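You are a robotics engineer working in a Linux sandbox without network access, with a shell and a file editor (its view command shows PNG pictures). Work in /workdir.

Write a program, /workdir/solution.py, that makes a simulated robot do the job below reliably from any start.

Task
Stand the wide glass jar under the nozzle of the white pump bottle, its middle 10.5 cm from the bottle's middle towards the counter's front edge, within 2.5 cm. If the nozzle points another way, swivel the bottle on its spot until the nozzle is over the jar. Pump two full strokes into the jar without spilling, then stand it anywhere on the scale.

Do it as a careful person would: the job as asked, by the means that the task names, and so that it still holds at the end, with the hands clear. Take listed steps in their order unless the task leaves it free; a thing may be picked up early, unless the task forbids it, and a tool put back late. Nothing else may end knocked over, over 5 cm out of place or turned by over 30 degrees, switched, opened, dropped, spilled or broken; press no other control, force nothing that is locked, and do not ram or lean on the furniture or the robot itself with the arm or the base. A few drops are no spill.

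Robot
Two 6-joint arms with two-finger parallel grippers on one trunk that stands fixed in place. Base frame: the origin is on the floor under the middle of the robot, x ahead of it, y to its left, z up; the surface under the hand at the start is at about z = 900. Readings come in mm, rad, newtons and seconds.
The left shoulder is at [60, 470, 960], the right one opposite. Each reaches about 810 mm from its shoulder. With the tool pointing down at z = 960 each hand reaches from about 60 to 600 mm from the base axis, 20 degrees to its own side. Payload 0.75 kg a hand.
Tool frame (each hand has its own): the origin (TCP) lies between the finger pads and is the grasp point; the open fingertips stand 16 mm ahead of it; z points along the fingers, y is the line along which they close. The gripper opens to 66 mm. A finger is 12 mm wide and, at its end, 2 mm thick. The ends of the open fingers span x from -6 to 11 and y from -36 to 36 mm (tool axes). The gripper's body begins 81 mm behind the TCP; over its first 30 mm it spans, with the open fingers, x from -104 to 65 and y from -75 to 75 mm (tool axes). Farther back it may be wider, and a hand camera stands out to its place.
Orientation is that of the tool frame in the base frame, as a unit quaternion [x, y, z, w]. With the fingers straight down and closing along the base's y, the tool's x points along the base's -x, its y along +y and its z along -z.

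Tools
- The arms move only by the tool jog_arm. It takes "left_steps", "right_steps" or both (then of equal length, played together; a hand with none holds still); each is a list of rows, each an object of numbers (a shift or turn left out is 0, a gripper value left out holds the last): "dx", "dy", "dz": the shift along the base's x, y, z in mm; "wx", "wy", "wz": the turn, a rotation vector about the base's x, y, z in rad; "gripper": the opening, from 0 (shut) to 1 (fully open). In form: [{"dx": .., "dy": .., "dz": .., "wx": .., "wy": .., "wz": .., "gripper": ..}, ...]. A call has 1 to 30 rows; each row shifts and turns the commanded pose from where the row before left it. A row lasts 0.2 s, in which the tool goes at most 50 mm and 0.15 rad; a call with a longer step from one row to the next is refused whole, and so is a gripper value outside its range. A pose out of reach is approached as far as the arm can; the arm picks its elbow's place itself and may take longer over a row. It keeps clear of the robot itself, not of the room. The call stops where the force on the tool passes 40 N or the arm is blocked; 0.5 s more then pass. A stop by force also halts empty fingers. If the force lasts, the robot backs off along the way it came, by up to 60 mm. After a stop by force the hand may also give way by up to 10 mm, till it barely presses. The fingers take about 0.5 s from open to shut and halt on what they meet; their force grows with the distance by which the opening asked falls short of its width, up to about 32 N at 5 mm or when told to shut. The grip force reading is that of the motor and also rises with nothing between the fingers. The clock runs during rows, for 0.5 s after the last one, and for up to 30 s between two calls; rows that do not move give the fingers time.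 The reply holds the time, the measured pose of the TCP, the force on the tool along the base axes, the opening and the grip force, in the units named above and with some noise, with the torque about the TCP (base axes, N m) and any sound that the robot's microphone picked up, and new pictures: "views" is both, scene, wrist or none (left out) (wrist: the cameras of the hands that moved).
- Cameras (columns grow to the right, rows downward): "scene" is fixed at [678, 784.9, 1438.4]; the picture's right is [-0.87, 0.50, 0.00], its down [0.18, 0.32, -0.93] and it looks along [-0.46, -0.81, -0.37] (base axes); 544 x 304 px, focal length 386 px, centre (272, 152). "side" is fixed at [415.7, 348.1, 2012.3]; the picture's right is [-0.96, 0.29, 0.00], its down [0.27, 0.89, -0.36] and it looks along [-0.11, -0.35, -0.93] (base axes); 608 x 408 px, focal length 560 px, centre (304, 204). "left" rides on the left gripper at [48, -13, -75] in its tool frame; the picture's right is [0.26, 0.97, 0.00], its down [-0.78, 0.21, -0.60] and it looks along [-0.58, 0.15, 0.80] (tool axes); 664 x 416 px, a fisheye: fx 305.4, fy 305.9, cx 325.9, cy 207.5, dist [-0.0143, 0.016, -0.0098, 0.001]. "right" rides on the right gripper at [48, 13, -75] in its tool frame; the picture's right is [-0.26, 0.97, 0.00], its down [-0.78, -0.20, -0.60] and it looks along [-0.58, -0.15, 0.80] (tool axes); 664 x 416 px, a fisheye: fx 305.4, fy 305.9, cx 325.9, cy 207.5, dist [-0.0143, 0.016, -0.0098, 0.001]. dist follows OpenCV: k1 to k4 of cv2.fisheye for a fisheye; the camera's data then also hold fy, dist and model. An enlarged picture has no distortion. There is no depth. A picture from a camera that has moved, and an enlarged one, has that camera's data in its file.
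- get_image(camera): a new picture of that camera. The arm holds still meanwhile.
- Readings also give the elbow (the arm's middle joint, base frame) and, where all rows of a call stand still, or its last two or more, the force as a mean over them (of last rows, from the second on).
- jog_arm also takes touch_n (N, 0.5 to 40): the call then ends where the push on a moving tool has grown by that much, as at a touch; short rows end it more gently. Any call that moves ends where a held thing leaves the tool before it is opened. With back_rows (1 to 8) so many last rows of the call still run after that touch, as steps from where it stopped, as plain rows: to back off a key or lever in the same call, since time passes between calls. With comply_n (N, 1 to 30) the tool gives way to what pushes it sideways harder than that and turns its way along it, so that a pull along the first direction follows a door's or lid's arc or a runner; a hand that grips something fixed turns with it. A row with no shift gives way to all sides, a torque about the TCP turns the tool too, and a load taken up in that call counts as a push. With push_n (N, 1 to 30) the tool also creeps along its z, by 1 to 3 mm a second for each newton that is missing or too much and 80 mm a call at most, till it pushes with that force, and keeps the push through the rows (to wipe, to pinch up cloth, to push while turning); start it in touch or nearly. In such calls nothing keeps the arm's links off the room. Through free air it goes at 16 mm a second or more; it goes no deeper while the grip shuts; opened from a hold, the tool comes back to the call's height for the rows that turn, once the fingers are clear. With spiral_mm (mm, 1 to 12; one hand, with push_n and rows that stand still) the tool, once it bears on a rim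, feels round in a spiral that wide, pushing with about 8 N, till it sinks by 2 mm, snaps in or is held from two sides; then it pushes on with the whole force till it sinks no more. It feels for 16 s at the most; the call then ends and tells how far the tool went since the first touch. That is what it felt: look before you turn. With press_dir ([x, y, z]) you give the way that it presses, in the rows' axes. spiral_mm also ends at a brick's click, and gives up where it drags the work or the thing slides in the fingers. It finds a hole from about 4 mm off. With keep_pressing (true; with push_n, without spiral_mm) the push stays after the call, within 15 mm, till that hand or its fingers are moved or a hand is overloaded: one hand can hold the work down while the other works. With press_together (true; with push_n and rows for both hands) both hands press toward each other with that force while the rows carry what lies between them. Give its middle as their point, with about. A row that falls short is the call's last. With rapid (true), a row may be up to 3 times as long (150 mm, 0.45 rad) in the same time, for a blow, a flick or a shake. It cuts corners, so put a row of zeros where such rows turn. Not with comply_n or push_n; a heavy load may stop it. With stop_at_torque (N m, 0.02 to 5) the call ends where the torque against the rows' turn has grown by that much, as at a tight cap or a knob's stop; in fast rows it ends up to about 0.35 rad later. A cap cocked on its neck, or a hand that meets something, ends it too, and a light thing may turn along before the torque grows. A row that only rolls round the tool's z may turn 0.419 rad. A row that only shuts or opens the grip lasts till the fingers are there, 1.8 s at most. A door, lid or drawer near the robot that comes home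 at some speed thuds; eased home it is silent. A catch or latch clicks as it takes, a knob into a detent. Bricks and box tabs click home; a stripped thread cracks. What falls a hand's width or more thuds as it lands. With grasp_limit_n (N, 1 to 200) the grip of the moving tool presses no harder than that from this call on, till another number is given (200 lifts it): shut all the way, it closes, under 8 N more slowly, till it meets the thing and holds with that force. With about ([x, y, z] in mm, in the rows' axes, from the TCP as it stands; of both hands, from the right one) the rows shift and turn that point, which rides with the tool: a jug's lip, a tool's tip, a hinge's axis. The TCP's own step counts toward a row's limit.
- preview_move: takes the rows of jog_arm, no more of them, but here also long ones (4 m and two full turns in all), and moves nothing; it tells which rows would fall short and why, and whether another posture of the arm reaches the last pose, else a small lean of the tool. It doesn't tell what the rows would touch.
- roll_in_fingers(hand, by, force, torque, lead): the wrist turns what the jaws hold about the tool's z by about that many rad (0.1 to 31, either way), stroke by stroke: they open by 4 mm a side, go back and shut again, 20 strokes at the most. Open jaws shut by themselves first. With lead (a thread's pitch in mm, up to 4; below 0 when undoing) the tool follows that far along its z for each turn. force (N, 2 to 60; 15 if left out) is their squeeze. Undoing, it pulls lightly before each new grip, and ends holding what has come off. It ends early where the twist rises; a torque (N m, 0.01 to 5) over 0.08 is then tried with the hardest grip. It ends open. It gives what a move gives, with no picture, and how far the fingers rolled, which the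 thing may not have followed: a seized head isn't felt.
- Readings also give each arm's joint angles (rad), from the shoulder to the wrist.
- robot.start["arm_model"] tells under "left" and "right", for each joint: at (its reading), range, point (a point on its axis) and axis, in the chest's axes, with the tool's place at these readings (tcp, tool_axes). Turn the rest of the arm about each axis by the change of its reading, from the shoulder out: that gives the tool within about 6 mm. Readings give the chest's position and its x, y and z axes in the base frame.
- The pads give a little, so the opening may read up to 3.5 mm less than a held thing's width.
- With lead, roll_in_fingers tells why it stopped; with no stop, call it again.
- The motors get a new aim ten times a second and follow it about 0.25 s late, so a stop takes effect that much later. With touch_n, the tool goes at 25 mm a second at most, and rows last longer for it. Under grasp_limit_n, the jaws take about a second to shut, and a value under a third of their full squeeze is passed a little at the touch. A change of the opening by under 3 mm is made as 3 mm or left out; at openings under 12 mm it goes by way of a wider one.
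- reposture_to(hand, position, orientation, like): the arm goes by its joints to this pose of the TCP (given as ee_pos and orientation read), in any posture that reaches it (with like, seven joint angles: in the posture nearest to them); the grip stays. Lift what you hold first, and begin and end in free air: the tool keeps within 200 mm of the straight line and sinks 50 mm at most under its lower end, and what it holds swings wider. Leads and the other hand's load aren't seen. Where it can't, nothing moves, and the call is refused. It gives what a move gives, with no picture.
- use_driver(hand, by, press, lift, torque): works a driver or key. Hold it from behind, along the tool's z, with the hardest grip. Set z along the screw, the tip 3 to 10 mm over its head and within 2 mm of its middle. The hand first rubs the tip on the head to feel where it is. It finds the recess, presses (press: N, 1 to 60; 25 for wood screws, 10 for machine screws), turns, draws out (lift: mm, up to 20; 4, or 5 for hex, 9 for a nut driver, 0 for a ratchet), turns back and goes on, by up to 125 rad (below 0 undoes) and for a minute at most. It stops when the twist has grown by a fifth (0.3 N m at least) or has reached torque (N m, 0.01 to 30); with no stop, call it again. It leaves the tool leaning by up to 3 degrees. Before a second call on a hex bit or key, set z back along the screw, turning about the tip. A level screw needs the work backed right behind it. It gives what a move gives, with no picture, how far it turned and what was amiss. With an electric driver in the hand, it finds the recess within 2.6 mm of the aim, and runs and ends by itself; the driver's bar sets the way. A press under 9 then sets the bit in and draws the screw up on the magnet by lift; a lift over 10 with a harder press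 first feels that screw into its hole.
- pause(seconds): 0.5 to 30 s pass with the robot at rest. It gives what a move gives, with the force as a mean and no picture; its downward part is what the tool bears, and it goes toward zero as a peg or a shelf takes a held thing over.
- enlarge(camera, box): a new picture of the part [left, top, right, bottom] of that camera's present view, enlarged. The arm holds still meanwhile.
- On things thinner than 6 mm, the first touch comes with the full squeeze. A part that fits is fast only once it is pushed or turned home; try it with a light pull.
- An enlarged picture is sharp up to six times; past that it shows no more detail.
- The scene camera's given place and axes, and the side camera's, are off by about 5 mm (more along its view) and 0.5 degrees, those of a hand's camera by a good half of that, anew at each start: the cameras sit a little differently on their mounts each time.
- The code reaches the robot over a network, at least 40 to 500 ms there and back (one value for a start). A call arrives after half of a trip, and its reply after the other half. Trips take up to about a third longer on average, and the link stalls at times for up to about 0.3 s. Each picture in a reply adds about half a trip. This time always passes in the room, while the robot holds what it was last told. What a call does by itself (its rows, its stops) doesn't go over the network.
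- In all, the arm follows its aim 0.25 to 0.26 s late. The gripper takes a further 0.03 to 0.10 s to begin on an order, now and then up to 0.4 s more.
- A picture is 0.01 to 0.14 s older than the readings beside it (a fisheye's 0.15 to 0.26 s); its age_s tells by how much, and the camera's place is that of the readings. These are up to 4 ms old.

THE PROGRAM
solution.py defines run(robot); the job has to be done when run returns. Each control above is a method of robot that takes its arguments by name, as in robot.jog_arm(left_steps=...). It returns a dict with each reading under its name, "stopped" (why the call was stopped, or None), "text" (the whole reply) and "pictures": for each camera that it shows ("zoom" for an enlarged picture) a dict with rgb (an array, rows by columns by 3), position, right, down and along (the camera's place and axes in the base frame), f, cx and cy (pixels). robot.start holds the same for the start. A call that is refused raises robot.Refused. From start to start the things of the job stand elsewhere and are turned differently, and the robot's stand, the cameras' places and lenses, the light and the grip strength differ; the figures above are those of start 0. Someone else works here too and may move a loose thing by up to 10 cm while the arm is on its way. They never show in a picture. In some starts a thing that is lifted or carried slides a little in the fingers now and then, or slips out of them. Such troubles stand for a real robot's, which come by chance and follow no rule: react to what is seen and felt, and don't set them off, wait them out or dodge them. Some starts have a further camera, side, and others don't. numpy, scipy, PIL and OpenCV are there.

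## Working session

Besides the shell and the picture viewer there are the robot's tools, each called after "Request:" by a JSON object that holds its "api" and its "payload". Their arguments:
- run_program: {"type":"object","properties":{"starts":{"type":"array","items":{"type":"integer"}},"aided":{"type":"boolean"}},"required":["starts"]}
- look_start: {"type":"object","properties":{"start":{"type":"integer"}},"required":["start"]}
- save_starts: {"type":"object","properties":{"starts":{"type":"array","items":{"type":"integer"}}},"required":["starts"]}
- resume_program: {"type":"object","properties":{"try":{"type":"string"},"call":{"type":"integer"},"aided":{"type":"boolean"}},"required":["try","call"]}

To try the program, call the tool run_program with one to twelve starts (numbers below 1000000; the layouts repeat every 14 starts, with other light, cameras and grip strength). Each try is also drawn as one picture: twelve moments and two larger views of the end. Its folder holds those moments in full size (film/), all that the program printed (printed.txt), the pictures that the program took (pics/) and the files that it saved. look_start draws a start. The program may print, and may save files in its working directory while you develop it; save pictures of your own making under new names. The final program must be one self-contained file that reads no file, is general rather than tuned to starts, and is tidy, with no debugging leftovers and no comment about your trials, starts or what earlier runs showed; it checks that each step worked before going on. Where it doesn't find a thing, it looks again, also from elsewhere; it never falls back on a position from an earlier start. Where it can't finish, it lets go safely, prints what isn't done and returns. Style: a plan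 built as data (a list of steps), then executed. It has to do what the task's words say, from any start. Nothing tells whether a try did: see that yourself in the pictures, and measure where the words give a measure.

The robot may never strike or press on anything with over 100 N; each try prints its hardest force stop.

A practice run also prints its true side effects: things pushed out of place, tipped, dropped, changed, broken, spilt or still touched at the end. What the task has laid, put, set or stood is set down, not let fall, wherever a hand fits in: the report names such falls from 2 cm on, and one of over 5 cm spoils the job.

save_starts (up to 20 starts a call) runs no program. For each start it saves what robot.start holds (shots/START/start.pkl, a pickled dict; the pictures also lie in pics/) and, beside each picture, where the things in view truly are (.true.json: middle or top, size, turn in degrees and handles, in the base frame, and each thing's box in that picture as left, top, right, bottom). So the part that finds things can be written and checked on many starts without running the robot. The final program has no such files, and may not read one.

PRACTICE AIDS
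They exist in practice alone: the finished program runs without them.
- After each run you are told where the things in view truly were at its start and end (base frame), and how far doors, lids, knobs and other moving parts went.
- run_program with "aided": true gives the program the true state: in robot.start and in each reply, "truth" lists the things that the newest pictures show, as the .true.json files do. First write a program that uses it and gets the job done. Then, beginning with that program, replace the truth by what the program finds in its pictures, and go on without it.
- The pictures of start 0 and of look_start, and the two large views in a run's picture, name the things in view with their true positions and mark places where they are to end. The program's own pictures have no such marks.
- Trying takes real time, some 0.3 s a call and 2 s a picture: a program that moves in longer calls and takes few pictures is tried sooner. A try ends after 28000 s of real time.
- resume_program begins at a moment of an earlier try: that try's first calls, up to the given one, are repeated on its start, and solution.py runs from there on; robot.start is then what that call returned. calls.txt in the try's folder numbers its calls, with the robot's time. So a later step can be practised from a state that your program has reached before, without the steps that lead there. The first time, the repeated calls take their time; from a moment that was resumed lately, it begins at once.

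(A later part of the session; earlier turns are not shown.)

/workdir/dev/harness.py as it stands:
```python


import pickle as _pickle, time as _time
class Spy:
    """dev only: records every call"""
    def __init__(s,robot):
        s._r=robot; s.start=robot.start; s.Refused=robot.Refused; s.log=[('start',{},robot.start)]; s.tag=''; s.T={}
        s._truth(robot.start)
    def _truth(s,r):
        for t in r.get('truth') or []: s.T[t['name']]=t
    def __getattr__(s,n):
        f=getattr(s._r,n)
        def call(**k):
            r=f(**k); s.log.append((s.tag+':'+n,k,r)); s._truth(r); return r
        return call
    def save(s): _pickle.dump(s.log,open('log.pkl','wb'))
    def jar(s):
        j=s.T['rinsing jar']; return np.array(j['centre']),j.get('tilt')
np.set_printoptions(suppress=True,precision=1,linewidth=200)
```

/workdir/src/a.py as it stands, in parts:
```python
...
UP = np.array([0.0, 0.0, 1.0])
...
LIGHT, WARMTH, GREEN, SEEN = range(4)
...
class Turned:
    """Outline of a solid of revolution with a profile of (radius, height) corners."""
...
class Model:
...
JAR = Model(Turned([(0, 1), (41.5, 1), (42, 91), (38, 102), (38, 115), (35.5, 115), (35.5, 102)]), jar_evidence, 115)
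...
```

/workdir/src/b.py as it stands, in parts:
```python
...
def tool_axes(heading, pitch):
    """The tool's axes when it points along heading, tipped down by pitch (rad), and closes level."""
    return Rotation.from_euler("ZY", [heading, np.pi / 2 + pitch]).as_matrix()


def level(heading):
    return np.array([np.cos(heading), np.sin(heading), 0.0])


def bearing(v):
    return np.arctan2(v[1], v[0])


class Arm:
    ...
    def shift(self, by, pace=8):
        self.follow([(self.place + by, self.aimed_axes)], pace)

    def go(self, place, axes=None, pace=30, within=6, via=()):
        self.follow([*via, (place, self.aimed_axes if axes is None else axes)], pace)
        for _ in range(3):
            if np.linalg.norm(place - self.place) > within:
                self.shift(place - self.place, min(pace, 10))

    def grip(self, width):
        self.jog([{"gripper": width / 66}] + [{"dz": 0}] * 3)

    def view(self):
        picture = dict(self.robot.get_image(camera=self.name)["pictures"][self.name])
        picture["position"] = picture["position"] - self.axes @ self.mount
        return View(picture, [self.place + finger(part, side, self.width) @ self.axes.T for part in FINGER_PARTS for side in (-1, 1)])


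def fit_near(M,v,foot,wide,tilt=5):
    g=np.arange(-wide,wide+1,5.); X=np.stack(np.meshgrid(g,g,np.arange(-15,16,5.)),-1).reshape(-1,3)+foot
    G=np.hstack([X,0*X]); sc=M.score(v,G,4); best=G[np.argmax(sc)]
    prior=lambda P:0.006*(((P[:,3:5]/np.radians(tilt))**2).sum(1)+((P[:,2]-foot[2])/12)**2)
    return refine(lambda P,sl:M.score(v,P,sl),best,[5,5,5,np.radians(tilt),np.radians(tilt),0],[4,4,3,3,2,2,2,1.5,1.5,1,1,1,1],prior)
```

View /workdir/v/a.png

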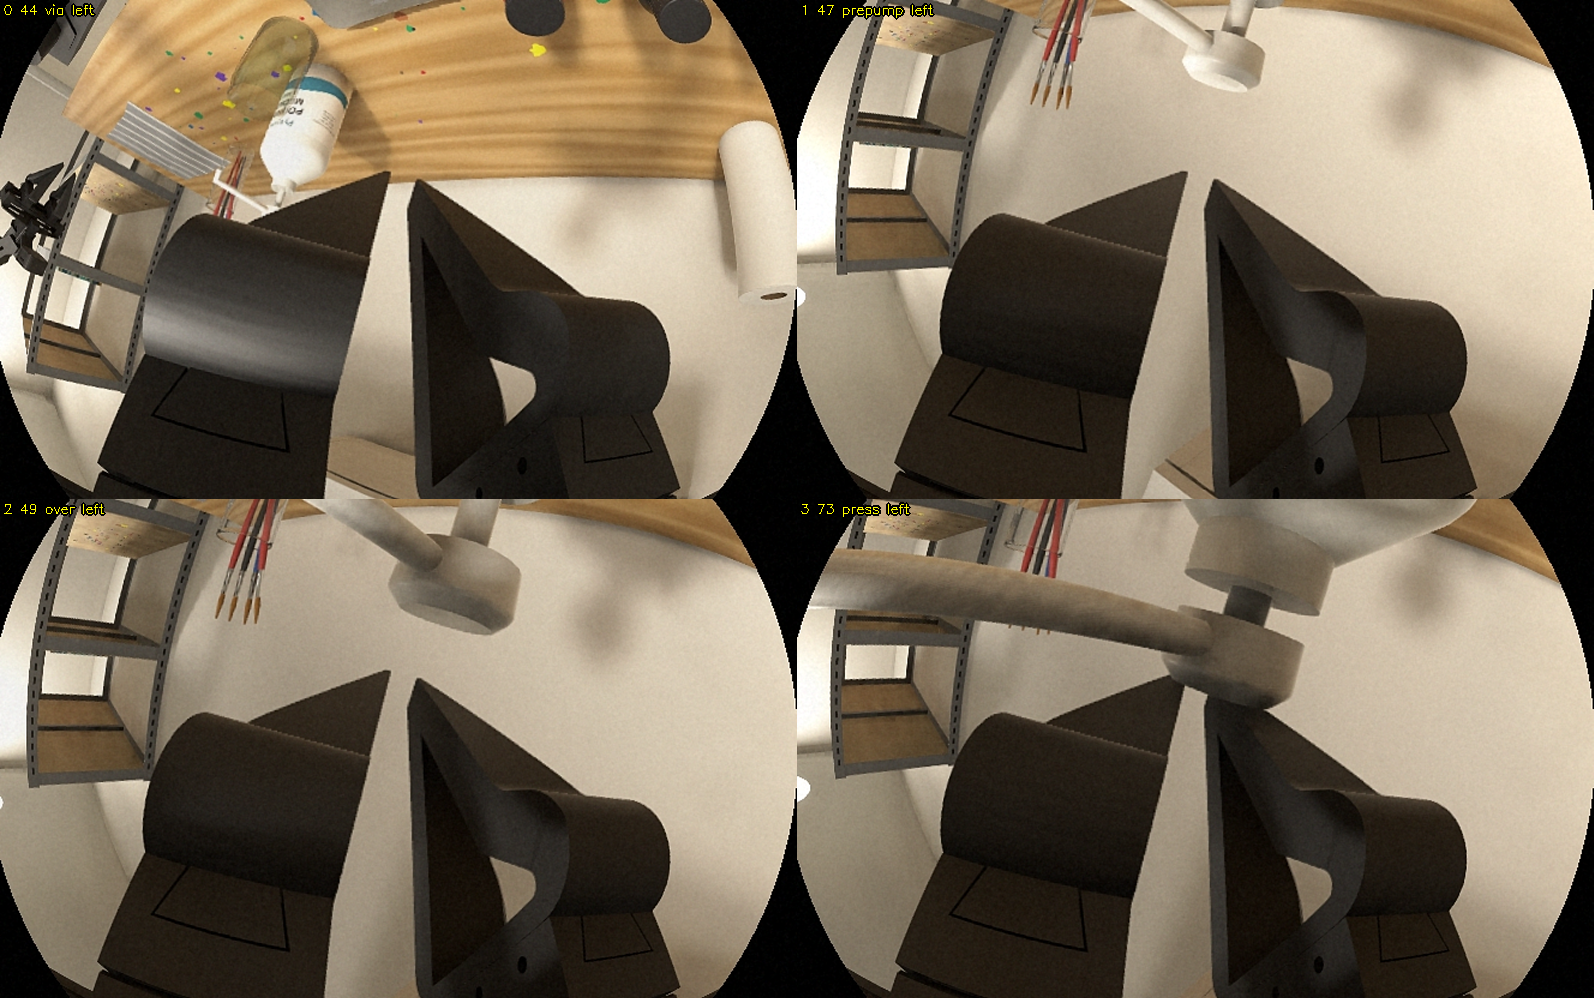

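```bash
cd /workdir; cat > dev/e3.py <<'E'
HEAD=Model(Turned([(5,183),(5,210),(15.5,210),(15.5,221),(12,226),(0,226)],4),lambda i,o:np.tanh(np.hypot((i-o)[...,WARMTH]/0.2,(i-o)[...,LIGHT]/0.15))*(i[...,LIGHT]>-1.2),220)
def run(robot):
    r=Spy(robot)
    try: main(r)
    finally: r.save()
def main(r):
    L=Arm(r,'left',1); R_=Arm(r,'right',-1); print('mount',L.mount,R_.mount)
    def jar(): return np.array(r.T['rinsing jar']['centre'])-[0,0,57]
    def bottle(): return np.array([*r.T['pouring medium pump']['handles'][0][:2],900])
    def pan(): return np.array(r.T['kitchen scale pan']['top'])
    def lookout(a,t):
        hd=bearing(t-a.shoulder); reach=np.clip(np.linalg.norm((t-a.shoulder)[:2])-220,200,390)
        a.go(a.shoulder*[1,1,0]+reach*level(hd)+1255*UP,tool_axes(hd,np.radians(60)),within=30)
        if a.width<60: a.grip(66)
    def survey(tag,fixed=True):
        r.tag=tag; L.view(); R_.view()
        if fixed: r.get_image(camera='side'); r.get_image(camera='scene')
        print(tag,'jar',jar(),r.jar()[1],'bottle',bottle())
    def pose(a,foot,side,pitch,lean=np.eye(3)):
        rim=foot+115*UP; hd=bearing(rim-a.shoulder)+side*np.arcsin(36.5/np.linalg.norm((rim-a.shoulder)[:2]))
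        f=level(hd); A=Rotation.from_rotvec(side*np.radians(14)*f).as_matrix()@tool_axes(hd,np.radians(pitch))
        return rim+lean@(side*36.5*np.cross(UP,f)+4*UP-5*f),lean@A,f
    def carry(a,w,side,goal,tag):
        pitch=48
        for k in range(4):
            J0=jar(); j=np.r_[J0,0,0,0]; ok=True; lean=np.eye(3)
            for name,up,back in(('mid',70,110),('near',35,10),('in',0,0)):
                p,A,f=pose(a,j[:3],side,pitch,lean); a.go(p+up*UP-back*f,A,pace=30 if up>50 else 8,within=6 if up else 2.5)
                if up>50: a.grip(40)
                r.tag=tag+name; v=a.view()
                if np.linalg.norm(jar()-J0)>15: ok=False; print('moved',J0,jar()); break
                n,sc=fit_near(JAR,v,j[:3],15); print('  fit',name,round(sc,2),n[:3]-jar(),np.degrees(n[3:5]),'hand-want',a.place-pose(a,n[:3],side,pitch)[0])
                if up and np.linalg.norm(n[:3]-jar())<28: j=n; lean=Rotation.from_rotvec(j[3:]).as_matrix()
            if ok: break
            a.shift(50*UP)
        a.grip(0); z0=a.place[2]; bias=j[:3]-J0; print('  shut',a.width,r.jar())
        G=goal()+bias; rise=G[2]-j[2]; h=(max(rise,0)+15)*UP
        try:
            a.go(a.place+15*UP,pace=6,within=4); print('  lift',a.width,r.jar())
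            via=(G if rise<5 else j[:3])*[1,1,0]+j[2]*UP+[-45,0,0]
            p,A,f=pose(a,via,side,pitch,lean); a.go(p+h,A,pace=12); r.tag=tag+'via'; w.view(); a.view(); print('  via',a.width,r.jar())
            p,A,f=pose(a,G*[1,1,0]+j[2]*UP,side,pitch,lean); a.go(p+h,A,pace=10,within=4); r.tag=tag+'over'; w.view(); print('  over',a.width,r.jar(),goal())
            z0+=rise; a.shift((z0-a.place[2]-6)*UP,4); zs=[a.place[2]-z0]
            for i in range(5):
                z=a.place[2]; a.shift(-6*UP,3); zs.append(a.place[2]-z0)
                if z-a.place[2]<2: break
            print('  z',np.array(zs),r.jar()); a.shift(8*UP)
        except Trouble as e: print('TROUBLE',e,a.width,r.jar()); a.grip(40); a.go(a.place+40*UP,pace=8); a.shift(-80*f+20*UP,20); return False
        a.grip(40); a.go(a.place+40*UP,pace=8); print('  up',r.jar(),goal()); a.shift(-80*f+20*UP,20); return True
    mid=np.array([450.,0,900])
    lookout(L,mid); lookout(R_,mid); survey('first')
    front=lambda:bottle()-[105,0,0]
    for k in range(4):
        lookout(L,front()); carry(R_,L,1,front,'A'); lookout(R_,front()); survey('placed',k==0)
        if np.linalg.norm(jar()-front())<18: break
    B=bottle(); hd=bearing(B-L.shoulder); f=level(hd); A=tool_axes(hd,np.radians(22)); b=np.r_[B,0,0,0]
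    L.grip(8)
    for name,up,back in(('far',30,110),('near',35,40),('over',20,0)):
        p=b[:3]+(226+11)*UP+5*f; L.go(p+up*UP-back*f,A,pace=25 if back>50 else 10,within=3); r.tag='P'+name
        n,sc=fit_near(HEAD,L.view(),b[:3],25 if back>50 else 10,2); print('  head',name,round(sc,2),n[:3]-B,np.degrees(n[3:5]))
        if np.linalg.norm(n[:3]-B)<30: b=n
    p=b[:3]+(226+11)*UP+5*f; L.go(p+20*UP,pace=6,within=2.5); r.tag='Pwatch'; R_.view()
    if np.linalg.norm(jar()-front())<22:
      for stroke in range(2):
        cmd=0; top=L.place.copy(); r.tag='Ppress'
        try:
            for d in ([20]+[8]*9 if stroke==0 else [total]):
                L.shift(-d*UP,4); cmd+=d; q=r.log[-1][2]; now=r.T['kitchen scale pan'] and [t for t in q['truth'] if 'pump' in t['name']]
                now=r.T['pouring medium pump']['now']
                print('   press',cmd,'z',round(L.place[2]-p[2],1),'over',round(L.place[2]-top[2]+cmd,1),'F',q['left_contact_force'],round(np.linalg.norm(q['left_contact_force'])),'now',now,r.T['pouring medium pump']['handles'][0])
                if now>19.9 and L.place[2]-top[2]+cmd>45: break
        except Trouble as e: print('TROUBLE',e,L.place-p,r.T['pouring medium pump']['now'])
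        total=cmd; r.tag='Pdown'; L.view(); R_.view(); print('   now',r.T['pouring medium pump']['now'])
        L.shift(cmd*UP,8); L.go(top+5*UP,pace=6,within=4); r.pause(seconds=1.5); r.tag='Pup'; L.view(); print('   up',r.T['pouring medium pump']['now'],bottle())
        L.go(top,pace=6,within=3)
    L.shift(-110*f+30*UP,20); lookout(L,front()); survey('pumped',False)
    for k in range(4):
        lookout(R_,pan()); ok=carry(L,R_,-1,pan,'B'); lookout(L,pan()); survey('final',k==0)
        if ok: break
E
cat src/a.py src/b.py dev/harness.py dev/e3.py > solution.py
```

```text
(no output)
```

Request:
{"api": "run_program", "payload": {"starts": [4,11], "aided": true}}

```text
start 4: the program ran to its end; ended at 189 s after 126 calls; force stops 1, the hardest at 40 N; side effects: none; picture: runs/009_start4/film.png
truly, at the start (base frame, mm): rinsing jar middle [325.0, -120.0, 957.0], turned -90.0 degrees; supply counter top [490.0, 50.0, 900.0], turned -90.0 degrees; pouring medium pump middle [535.0, 35.0, 1114.0], slid to -0.0 (shut 0.0, open 20.0); kitchen scale pan top [383.0, 250.0, 918.0], turned -90.0 degrees; lid middle [433.0, 501.0, 1041.0], turned -98.0 degrees; lid middle [424.0, 406.0, 1041.0], turned -67.0 degrees; large paint bottle middle [433.0, 501.0, 974.0], turned -98.0 degrees; large paint bottle middle [424.0, 406.0, 974.0], turned -67.0 degrees; lid middle [455.0, 626.0, 1041.0], turned -94.0 degrees; large paint bottle middle [455.0, 626.0, 974.0], turned -94.0 degrees; kitchen scale middle [365.0, 250.0, 909.0], turned -90.0 degrees; painting rag middle [531.0, -511.0, 901.0], its own corners [[360.0, -369.0, 902.0], [389.0, -671.0, 902.0], [692.0, -647.0, 901.0], [663.0, -346.0, 901.0]], 100% lying open; kitchen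 scale tare button middle [279.0, 195.0, 919.0], slid to -0.0 (shut 0.0, open 2.0); art brush middle [635.0, -269.0, 1026.0], turned -72.0 degrees; art brush middle [645.0, -262.0, 1026.0], turned -40.0 degrees; art brush middle [650.0, -245.0, 1026.0], turned 8.0 degrees
truly, at the end (base frame, mm): rinsing jar middle [382.0, 251.0, 975.0], turned -74.0 degrees; supply counter top [490.0, 50.0, 900.0], turned -90.0 degrees; pouring medium pump middle [535.0, 35.0, 1115.0], slid to -0.0 (shut 0.0, open 20.0); kitchen scale pan top [383.0, 250.0, 918.0], turned -90.0 degrees; lid middle [424.0, 406.0, 1041.0], turned -67.0 degrees; lid middle [433.0, 501.0, 1041.0], turned -98.0 degrees; large paint bottle middle [424.0, 406.0, 974.0], turned -67.0 degrees; kitchen scale tare button middle [279.0, 195.0, 919.0], slid to -0.0 (shut 0.0, open 2.0); large paint bottle middle [433.0, 501.0, 974.0], turned -98.0 degrees; kitchen scale middle [365.0, 250.0, 909.0], turned -90.0 degrees; lid middle [455.0, 626.0, 1041.0], turned -94.0 degrees
truly, parts that move: pouring medium pump slides from 0 (shut) to 20 (open) mm: -0 at the start, -0 to 20 on the way, -0 at the end; kitchen scale tare button slides from 0 (shut) to 2 (open) mm: -0 at the start, -0 to -0 on the way, -0 at the end
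 61.9]
moved [ 325. -120.  900.] [ 342. -191.  900.]
  fit mid 0.46 [3.1 6.5 8.5] [ 0.3 -2.5] hand-want [-74.8 -94.1  58.9]
  fit near 0.43 [1.2 1.4 4.7] [ 1.1 -0.3] hand-want [-7.1 -5.9 35.7]
  fit in 0.4 [ 0.6 -1.5  4.8] [ 1.4 -3.3] hand-want [ 0.8  1.9 -1.8]
  shut 4.7 (array([ 341., -191.,  958.]), 1)
  lift 4.3 (array([ 340., -189.,  969.]), 2)
  via 4.3 (array([398.,  31., 972.]), 2)
  over 4.3 (array([444.,  38., 972.]), 2) [447.  35. 900.]
  z [3.2 2. ] (array([444.,  41., 958.]), 1)
  up (array([444.,  40., 957.]), 0) [447.  35. 900.]
placed jar [444.  40. 900.] 0 bottle [552.  35. 900.]
  head far 0.67 [ 11.8 -12.4   3.4] [-2.6 -1. ]
  head near 0.75 [ 0.8 -2.1  4.2] [-1.6  1.8]
  head over 0.57 [ 8.3 -8.1  3.2] [0.3 3.3]
   press 20 z -1.6 over -1.7 F [8.9, -10.2, 9.6] 17 now 1.1 [552.0, 35.0, 1125.0]
   press 28 z -8.8 over -0.9 F [14.9, -16.0, 12.2] 25 now 8.0 [552.0, 35.0, 1118.0]
   press 36 z -11.5 over 4.4 F [21.0, -19.5, 15.6] 33 now 10.8 [552.0, 35.0, 1115.0]
   press 44 z -13.3 over 10.6 F [20.3, -19.0, 16.3] 32 now 12.8 [551.0, 36.0, 1113.0]
   press 52 z -15.5 over 16.4 F [19.4, -18.8, 18.2] 33 now 15.3 [551.0, 36.0, 1111.0]
   press 60 z -17.6 over 22.3 F [18.7, -19.2, 20.1] 34 now 17.5 [551.0, 36.0, 1109.0]
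   press 68 z -19.5 over 28.4 F [18.8, -19.2, 22.1] 35 now 19.4 [551.0, 36.0, 1107.0]
   press 76 z -19.8 over 36.1 F [17.9, -18.7, 22.9] 35 now 20.0 [550.0, 37.0, 1106.0]
   press 84 z -19.5 over 44.4 F [19.6, -17.9, 26.6] 38 now 20.0 [550.0, 37.0, 1107.0]
TROUBLE the left arm was stopped: stopped in row 3 (left hand): the force on the tool passed its limit at 40 N (the readings are from after the stop); the commanded pose is now the measured one [  0.7   1.6 -10.6] 11.7
   now 11.2
   up -0.0 [552.  35. 900.]
   press 84 z -15.0 over 47.0 F [18.7, -16.2, 18.7] 31 now 17.5 [548.0, 38.0, 1109.0]
   now 17.6
   up -0.0 [552.  35. 900.]
pumped jar [444.  40. 900.] 0 bottle [552.  35. 900.]
  fit mid 0.45 [ 5.7 -7.8  0.8] [-0.2  0.5] hand-want [-73.7  94.7  65.6]
  fit near 0.35 [ 2.9 -5.9 -0.7] [ 1.1 -0.8] hand-want [-2.6  4.2 37.4]
  fit in 0.4 [ 3.1 -4.6  2. ] [-1.   1.7] hand-want [-0.8  0.1 -7.1]
  shut 5.9 (array([443.,  41., 958.]), 1)
  lift 5.9 (array([443.,  41., 972.]), 1)
  via 5.9 (array([396.,  42., 994.]), 2)
  over 5.9 (array([380., 248., 996.]), 1) [383. 250. 918.]
  z [-0.3 -0.5] (array([383., 246., 977.]), 2)
  up (array([382., 251., 975.]), 0) [383. 250. 918.]
final jar [382. 251. 918.] 0 bottle [552.  35. 900.]

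start 11: the program ran to its end; ended at 146 s after 117 calls; force stops 0; side effects: none; picture: runs/009_start11/film.png
truly, at the start (base frame, mm): rinsing jar middle [360.0, -103.0, 957.0], turned -90.0 degrees; supply counter top [540.0, 50.0, 900.0], turned -90.0 degrees; pouring medium pump middle [576.0, 31.0, 1114.0], slid to -0.0 (shut 0.0, open 20.0); kitchen scale pan top [418.0, 267.0, 918.0], turned -90.0 degrees; lid middle [459.0, 423.0, 1041.0], turned -67.0 degrees; lid middle [468.0, 518.0, 1041.0], turned -98.0 degrees; large paint bottle middle [459.0, 423.0, 974.0], turned -67.0 degrees; large paint bottle middle [468.0, 518.0, 974.0], turned -98.0 degrees; lid middle [490.0, 643.0, 1041.0], turned -94.0 degrees; large paint bottle middle [490.0, 643.0, 974.0], turned -94.0 degrees; kitchen scale middle [400.0, 267.0, 909.0], turned -90.0 degrees; kitchen scale tare button middle [314.0, 212.0, 919.0], slid to -0.0 (shut 0.0, open 2.0); painting rag middle [581.0, -511.0, 901.0], its own corners [[410.0, -369.0, 902.0], [439.0, -671.0, 902.0], [742.0, -647.0, 901.0], [713.0, -346.0, 901.0]], 100% lying open; art brush middle [685.0, -269.0, 1026.0], turned -72.0 degrees
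truly, at the end (base frame, mm): rinsing jar middle [419.0, 264.0, 975.0], turned -83.0 degrees; supply counter top [540.0, 50.0, 900.0], turned -90.0 degrees; pouring medium pump middle [575.0, 31.0, 1115.0], slid to -0.0 (shut 0.0, open 20.0); kitchen scale pan top [418.0, 267.0, 918.0], turned -90.0 degrees; lid middle [459.0, 423.0, 1041.0], turned -67.0 degrees; lid middle [468.0, 518.0, 1041.0], turned -98.0 degrees; large paint bottle middle [459.0, 423.0, 974.0], turned -67.0 degrees; kitchen scale tare button middle [314.0, 212.0, 919.0], slid to -0.0 (shut 0.0, open 2.0); kitchen scale middle [400.0, 267.0, 909.0], turned -90.0 degrees; large paint bottle middle [468.0, 518.0, 974.0], turned -98.0 degrees; lid middle [490.0, 643.0, 1041.0], turned -94.0 degrees
truly, parts that move: pouring medium pump slides from 0 (shut) to 20 (open) mm: -0 at the start, -0 to 18.3 on the way, -0 at the end; kitchen scale tare button slides from 0 (shut) to 2 (open) mm: -0 at the start, -0 to -0 on the way, -0 at the end
mount [ 1.   2.4 -2.3] [-0.8 -0.7 -1.3]
first jar [ 360. -103.  900.] 0 bottle [593.  31. 900.]
  fit mid 0.49 [-1.1 -4.1 -8.1] [0.9 2.8] hand-want [-58.4 -83.5  78.2]
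  fit near 0.46 [ 0.2 -1.9 -4.6] [0.3 1.2] hand-want [-6.9 -9.9 33.3]
  fit in 0.46 [ 2.6 -2.  -3.7] [0.5 2.1] hand-want [-2.1  0.9 -1.2]
  shut 5.0 (array([ 356., -106.,  958.]), 0)
  lift 4.7 (array([ 354., -103.,  969.]), 2)
  via 4.7 (array([438.,  28., 977.]), 2)
  over 4.7 (array([479.,  34., 974.]), 2) [488.  31. 900.]
  z [-0.8 -1. ] (array([480.,  37., 958.]), 0)
  up (array([480.,  36., 957.]), 0) [488.  31. 900.]
placed jar [480.  36. 900.] 0 bottle [593.  31. 900.]
  head far 0.53 [ 14.1 -19.8   4.6] [ 1.4 -2.9]
  head near 0.56 [10.7 -7.8  3.6] [0.4 2. ]
  head over 0.42 [ 51.9 -24.3  -6.5] [2.7 1.8]
   press 20 z -6.8 over -7.7 F [23.4, -20.8, 13.0] 34 now 4.7 [593.0, 31.0, 1121.0]
   press 28 z -7.9 over -0.8 F [23.3, -18.9, 13.7] 33 now 6.3 [592.0, 32.0, 1120.0]
   press 36 z -9.2 over 5.9 F [21.9, -17.7, 15.7] 32 now 7.9 [591.0, 33.0, 1119.0]
   press 44 z -10.3 over 12.8 F [21.6, -17.3, 16.5] 32 now 9.2 [590.0, 34.0, 1117.0]
   press 52 z -11.9 over 19.2 F [21.2, -17.3, 18.6] 33 now 10.9 [591.0, 33.0, 1116.0]
   press 60 z -13.0 over 26.1 F [19.6, -15.9, 20.3] 32 now 12.4 [590.0, 34.0, 1114.0]
   press 68 z -14.2 over 32.9 F [18.9, -16.3, 21.0] 33 now 13.7 [589.0, 35.0, 1113.0]
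   press 76 z -15.6 over 39.5 F [18.7, -15.5, 23.6] 34 now 15.6 [589.0, 35.0, 1112.0]
   press 84 z -17.7 over 45.4 F [19.6, -15.2, 26.0] 36 now 17.8 [588.0, 36.0, 1109.0]
   press 92 z -18.2 over 52.9 F [15.6, -13.4, 27.4] 34 now 18.1 [589.0, 35.0, 1109.0]
   now 18.3
   up -0.0 [593.  31. 900.]
   press 92 z -15.4 over 53.4 F [19.1, -15.0, 24.3] 34 now 16.1 [586.0, 36.0, 1111.0]
   now 16.2
   up -0.0 [593.  31. 900.]
pumped jar [480.  36. 900.] 0 bottle [593.  31. 900.]
  fit mid 0.53 [  5.7 -11.6   4.6] [ 0.5 -4.6] hand-want [-77.2  94.3  61.5]
  fit near 0.4 [ 2.3 -5.7  4.6] [ 1.5 -3.1] hand-want [-1.9  2.8 28.4]
  fit in 0.42 [-1.2 -4.1  3.4] [-0.  -4.9] hand-want [ 2.8 -1.6 -2.4]
  shut 3.7 (array([479.,  38., 957.]), 0)
  lift 3.4 (array([477.,  34., 971.]), 4)
  via 3.4 (array([428.,  37., 985.]), 5)
  over 3.4 (array([416., 260., 991.]), 5) [418. 267. 918.]
  z [1.4 0.5] (array([419., 259., 977.]), 2)
  up (array([419., 264., 975.]), 0) [418. 267. 918.]
final jar [419. 264. 918.] 0 bottle [593.  31. 900.]
```

```bash
cd /workdir; cat runs/009*/printed.txt runs/010*/printed.txt
```

```text
mount [ 1.   2.4 -2.3] [-0.8 -0.7 -1.3]
first jar [ 360. -103.  900.] 0 bottle [593.  31. 900.]
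  fit mid 0.49 [-1.1 -4.1 -8.1] [0.9 2.8] hand-want [-58.4 -83.5  78.2]
  fit near 0.46 [ 0.2 -1.9 -4.6] [0.3 1.2] hand-want [-6.9 -9.9 33.3]
  fit in 0.46 [ 2.6 -2.  -3.7] [0.5 2.1] hand-want [-2.1  0.9 -1.2]
  shut 5.0 (array([ 356., -106.,  958.]), 0)
  lift 4.7 (array([ 354., -103.,  969.]), 2)
  via 4.7 (array([438.,  28., 977.]), 2)
  over 4.7 (array([479.,  34., 974.]), 2) [488.  31. 900.]
  z [-0.8 -1. ] (array([480.,  37., 958.]), 0)
  up (array([480.,  36., 957.]), 0) [488.  31. 900.]
placed jar [480.  36. 900.] 0 bottle [593.  31. 900.]
  head far 0.53 [ 14.1 -19.8   4.6] [ 1.4 -2.9]
  head near 0.56 [10.7 -7.8  3.6] [0.4 2. ]
  head over 0.42 [ 51.9 -24.3  -6.5] [2.7 1.8]
   press 20 z -6.8 over -7.7 F [23.4, -20.8, 13.0] 34 now 4.7 [593.0, 31.0, 1121.0]
   press 28 z -7.9 over -0.8 F [23.3, -18.9, 13.7] 33 now 6.3 [592.0, 32.0, 1120.0]
   press 36 z -9.2 over 5.9 F [21.9, -17.7, 15.7] 32 now 7.9 [591.0, 33.0, 1119.0]
   press 44 z -10.3 over 12.8 F [21.6, -17.3, 16.5] 32 now 9.2 [590.0, 34.0, 1117.0]
   press 52 z -11.9 over 19.2 F [21.2, -17.3, 18.6] 33 now 10.9 [591.0, 33.0, 1116.0]
   press 60 z -13.0 over 26.1 F [19.6, -15.9, 20.3] 32 now 12.4 [590.0, 34.0, 1114.0]
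   press 68 z -14.2 over 32.9 F [18.9, -16.3, 21.0] 33 now 13.7 [589.0, 35.0, 1113.0]
   press 76 z -15.6 over 39.5 F [18.7, -15.5, 23.6] 34 now 15.6 [589.0, 35.0, 1112.0]
   press 84 z -17.7 over 45.4 F [19.6, -15.2, 26.0] 36 now 17.8 [588.0, 36.0, 1109.0]
   press 92 z -18.2 over 52.9 F [15.6, -13.4, 27.4] 34 now 18.1 [589.0, 35.0, 1109.0]
   now 18.3
   up -0.0 [593.  31. 900.]
   press 92 z -15.4 over 53.4 F [19.1, -15.0, 24.3] 34 now 16.1 [586.0, 36.0, 1111.0]
   now 16.2
   up -0.0 [593.  31. 900.]
pumped jar [480.  36. 900.] 0 bottle [593.  31. 900.]
  fit mid 0.53 [  5.7 -11.6   4.6] [ 0.5 -4.6] hand-want [-77.2  94.3  61.5]
  fit near 0.4 [ 2.3 -5.7  4.6] [ 1.5 -3.1] hand-want [-1.9  2.8 28.4]
  fit in 0.42 [-1.2 -4.1  3.4] [-0.  -4.9] hand-want [ 2.8 -1.6 -2.4]
  shut 3.7 (array([479.,  38., 957.]), 0)
  lift 3.4 (array([477.,  34., 971.]), 4)
  via 3.4 (array([428.,  37., 985.]), 5)
  over 3.4 (array([416., 260., 991.]), 5) [418. 267. 918.]
  z [1.4 0.5] (array([419., 259., 977.]), 2)
  up (array([419., 264., 975.]), 0) [418. 267. 918.]
final jar [419. 264. 918.] 0 bottle [593.  31. 900.]
mount [-0.8 -0.1  2. ] [ 0.3  1.9 -4.1]
first jar [ 325. -120.  900.] 0 bottle [552.  35. 900.]
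  fit mid 0.44 [6.4 8.  6.4] [ 1.8 -3.4] hand-want [-65.7 -97.9  61.9]
moved [ 325. -120.  900.] [ 342. -191.  900.]
  fit mid 0.46 [3.1 6.5 8.5] [ 0.3 -2.5] hand-want [-74.8 -94.1  58.9]
  fit near 0.43 [1.2 1.4 4.7] [ 1.1 -0.3] hand-want [-7.1 -5.9 35.7]
  fit in 0.4 [ 0.6 -1.5  4.8] [ 1.4 -3.3] hand-want [ 0.8  1.9 -1.8]
  shut 4.7 (array([ 341., -191.,  958.]), 1)
  lift 4.3 (array([ 340., -189.,  969.]), 2)
  via 4.3 (array([398.,  31., 972.]), 2)
  over 4.3 (array([444.,  38., 972.]), 2) [447.  35. 900.]
  z [3.2 2. ] (array([444.,  41., 958.]), 1)
  up (array([444.,  40., 957.]), 0) [447.  35. 900.]
placed jar [444.  40. 900.] 0 bottle [552.  35. 900.]
  head far 0.67 [ 11.8 -12.4   3.4] [-2.6 -1. ]
  head near 0.75 [ 0.8 -2.1  4.2] [-1.6  1.8]
  head over 0.57 [ 8.3 -8.1  3.2] [0.3 3.3]
   press 20 z -1.6 over -1.7 F [8.9, -10.2, 9.6] 17 now 1.1 [552.0, 35.0, 1125.0]
   press 28 z -8.8 over -0.9 F [14.9, -16.0, 12.2] 25 now 8.0 [552.0, 35.0, 1118.0]
   press 36 z -11.5 over 4.4 F [21.0, -19.5, 15.6] 33 now 10.8 [552.0, 35.0, 1115.0]
   press 44 z -13.3 over 10.6 F [20.3, -19.0, 16.3] 32 now 12.8 [551.0, 36.0, 1113.0]
   press 52 z -15.5 over 16.4 F [19.4, -18.8, 18.2] 33 now 15.3 [551.0, 36.0, 1111.0]
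   press 60 z -17.6 over 22.3 F [18.7, -19.2, 20.1] 34 now 17.5 [551.0, 36.0, 1109.0]
   press 68 z -19.5 over 28.4 F [18.8, -19.2, 22.1] 35 now 19.4 [551.0, 36.0, 1107.0]
   press 76 z -19.8 over 36.1 F [17.9, -18.7, 22.9] 35 now 20.0 [550.0, 37.0, 1106.0]
   press 84 z -19.5 over 44.4 F [19.6, -17.9, 26.6] 38 now 20.0 [550.0, 37.0, 1107.0]
TROUBLE the left arm was stopped: stopped in row 3 (left hand): the force on the tool passed its limit at 40 N (the readings are from after the stop); the commanded pose is now the measured one [  0.7   1.6 -10.6] 11.7
   now 11.2
   up -0.0 [552.  35. 900.]
   press 84 z -15.0 over 47.0 F [18.7, -16.2, 18.7] 31 now 17.5 [548.0, 38.0, 1109.0]
   now 17.6
   up -0.0 [552.  35. 900.]
pumped jar [444.  40. 900.] 0 bottle [552.  35. 900.]
  fit mid 0.45 [ 5.7 -7.8  0.8] [-0.2  0.5] hand-want [-73.7  94.7  65.6]
  fit near 0.35 [ 2.9 -5.9 -0.7] [ 1.1 -0.8] hand-want [-2.6  4.2 37.4]
  fit in 0.4 [ 3.1 -4.6  2. ] [-1.   1.7] hand-want [-0.8  0.1 -7.1]
  shut 5.9 (array([443.,  41., 958.]), 1)
  lift 5.9 (array([443.,  41., 972.]), 1)
  via 5.9 (array([396.,  42., 994.]), 2)
  over 5.9 (array([380., 248., 996.]), 1) [383. 250. 918.]
  z [-0.3 -0.5] (array([383., 246., 977.]), 2)
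  up (array([382., 251., 975.]), 0) [383. 250. 918.]
final jar [382. 251. 918.] 0 bottle [552.  35. 900.]cat: 'runs/010*/printed.txt': No such file or directory
```

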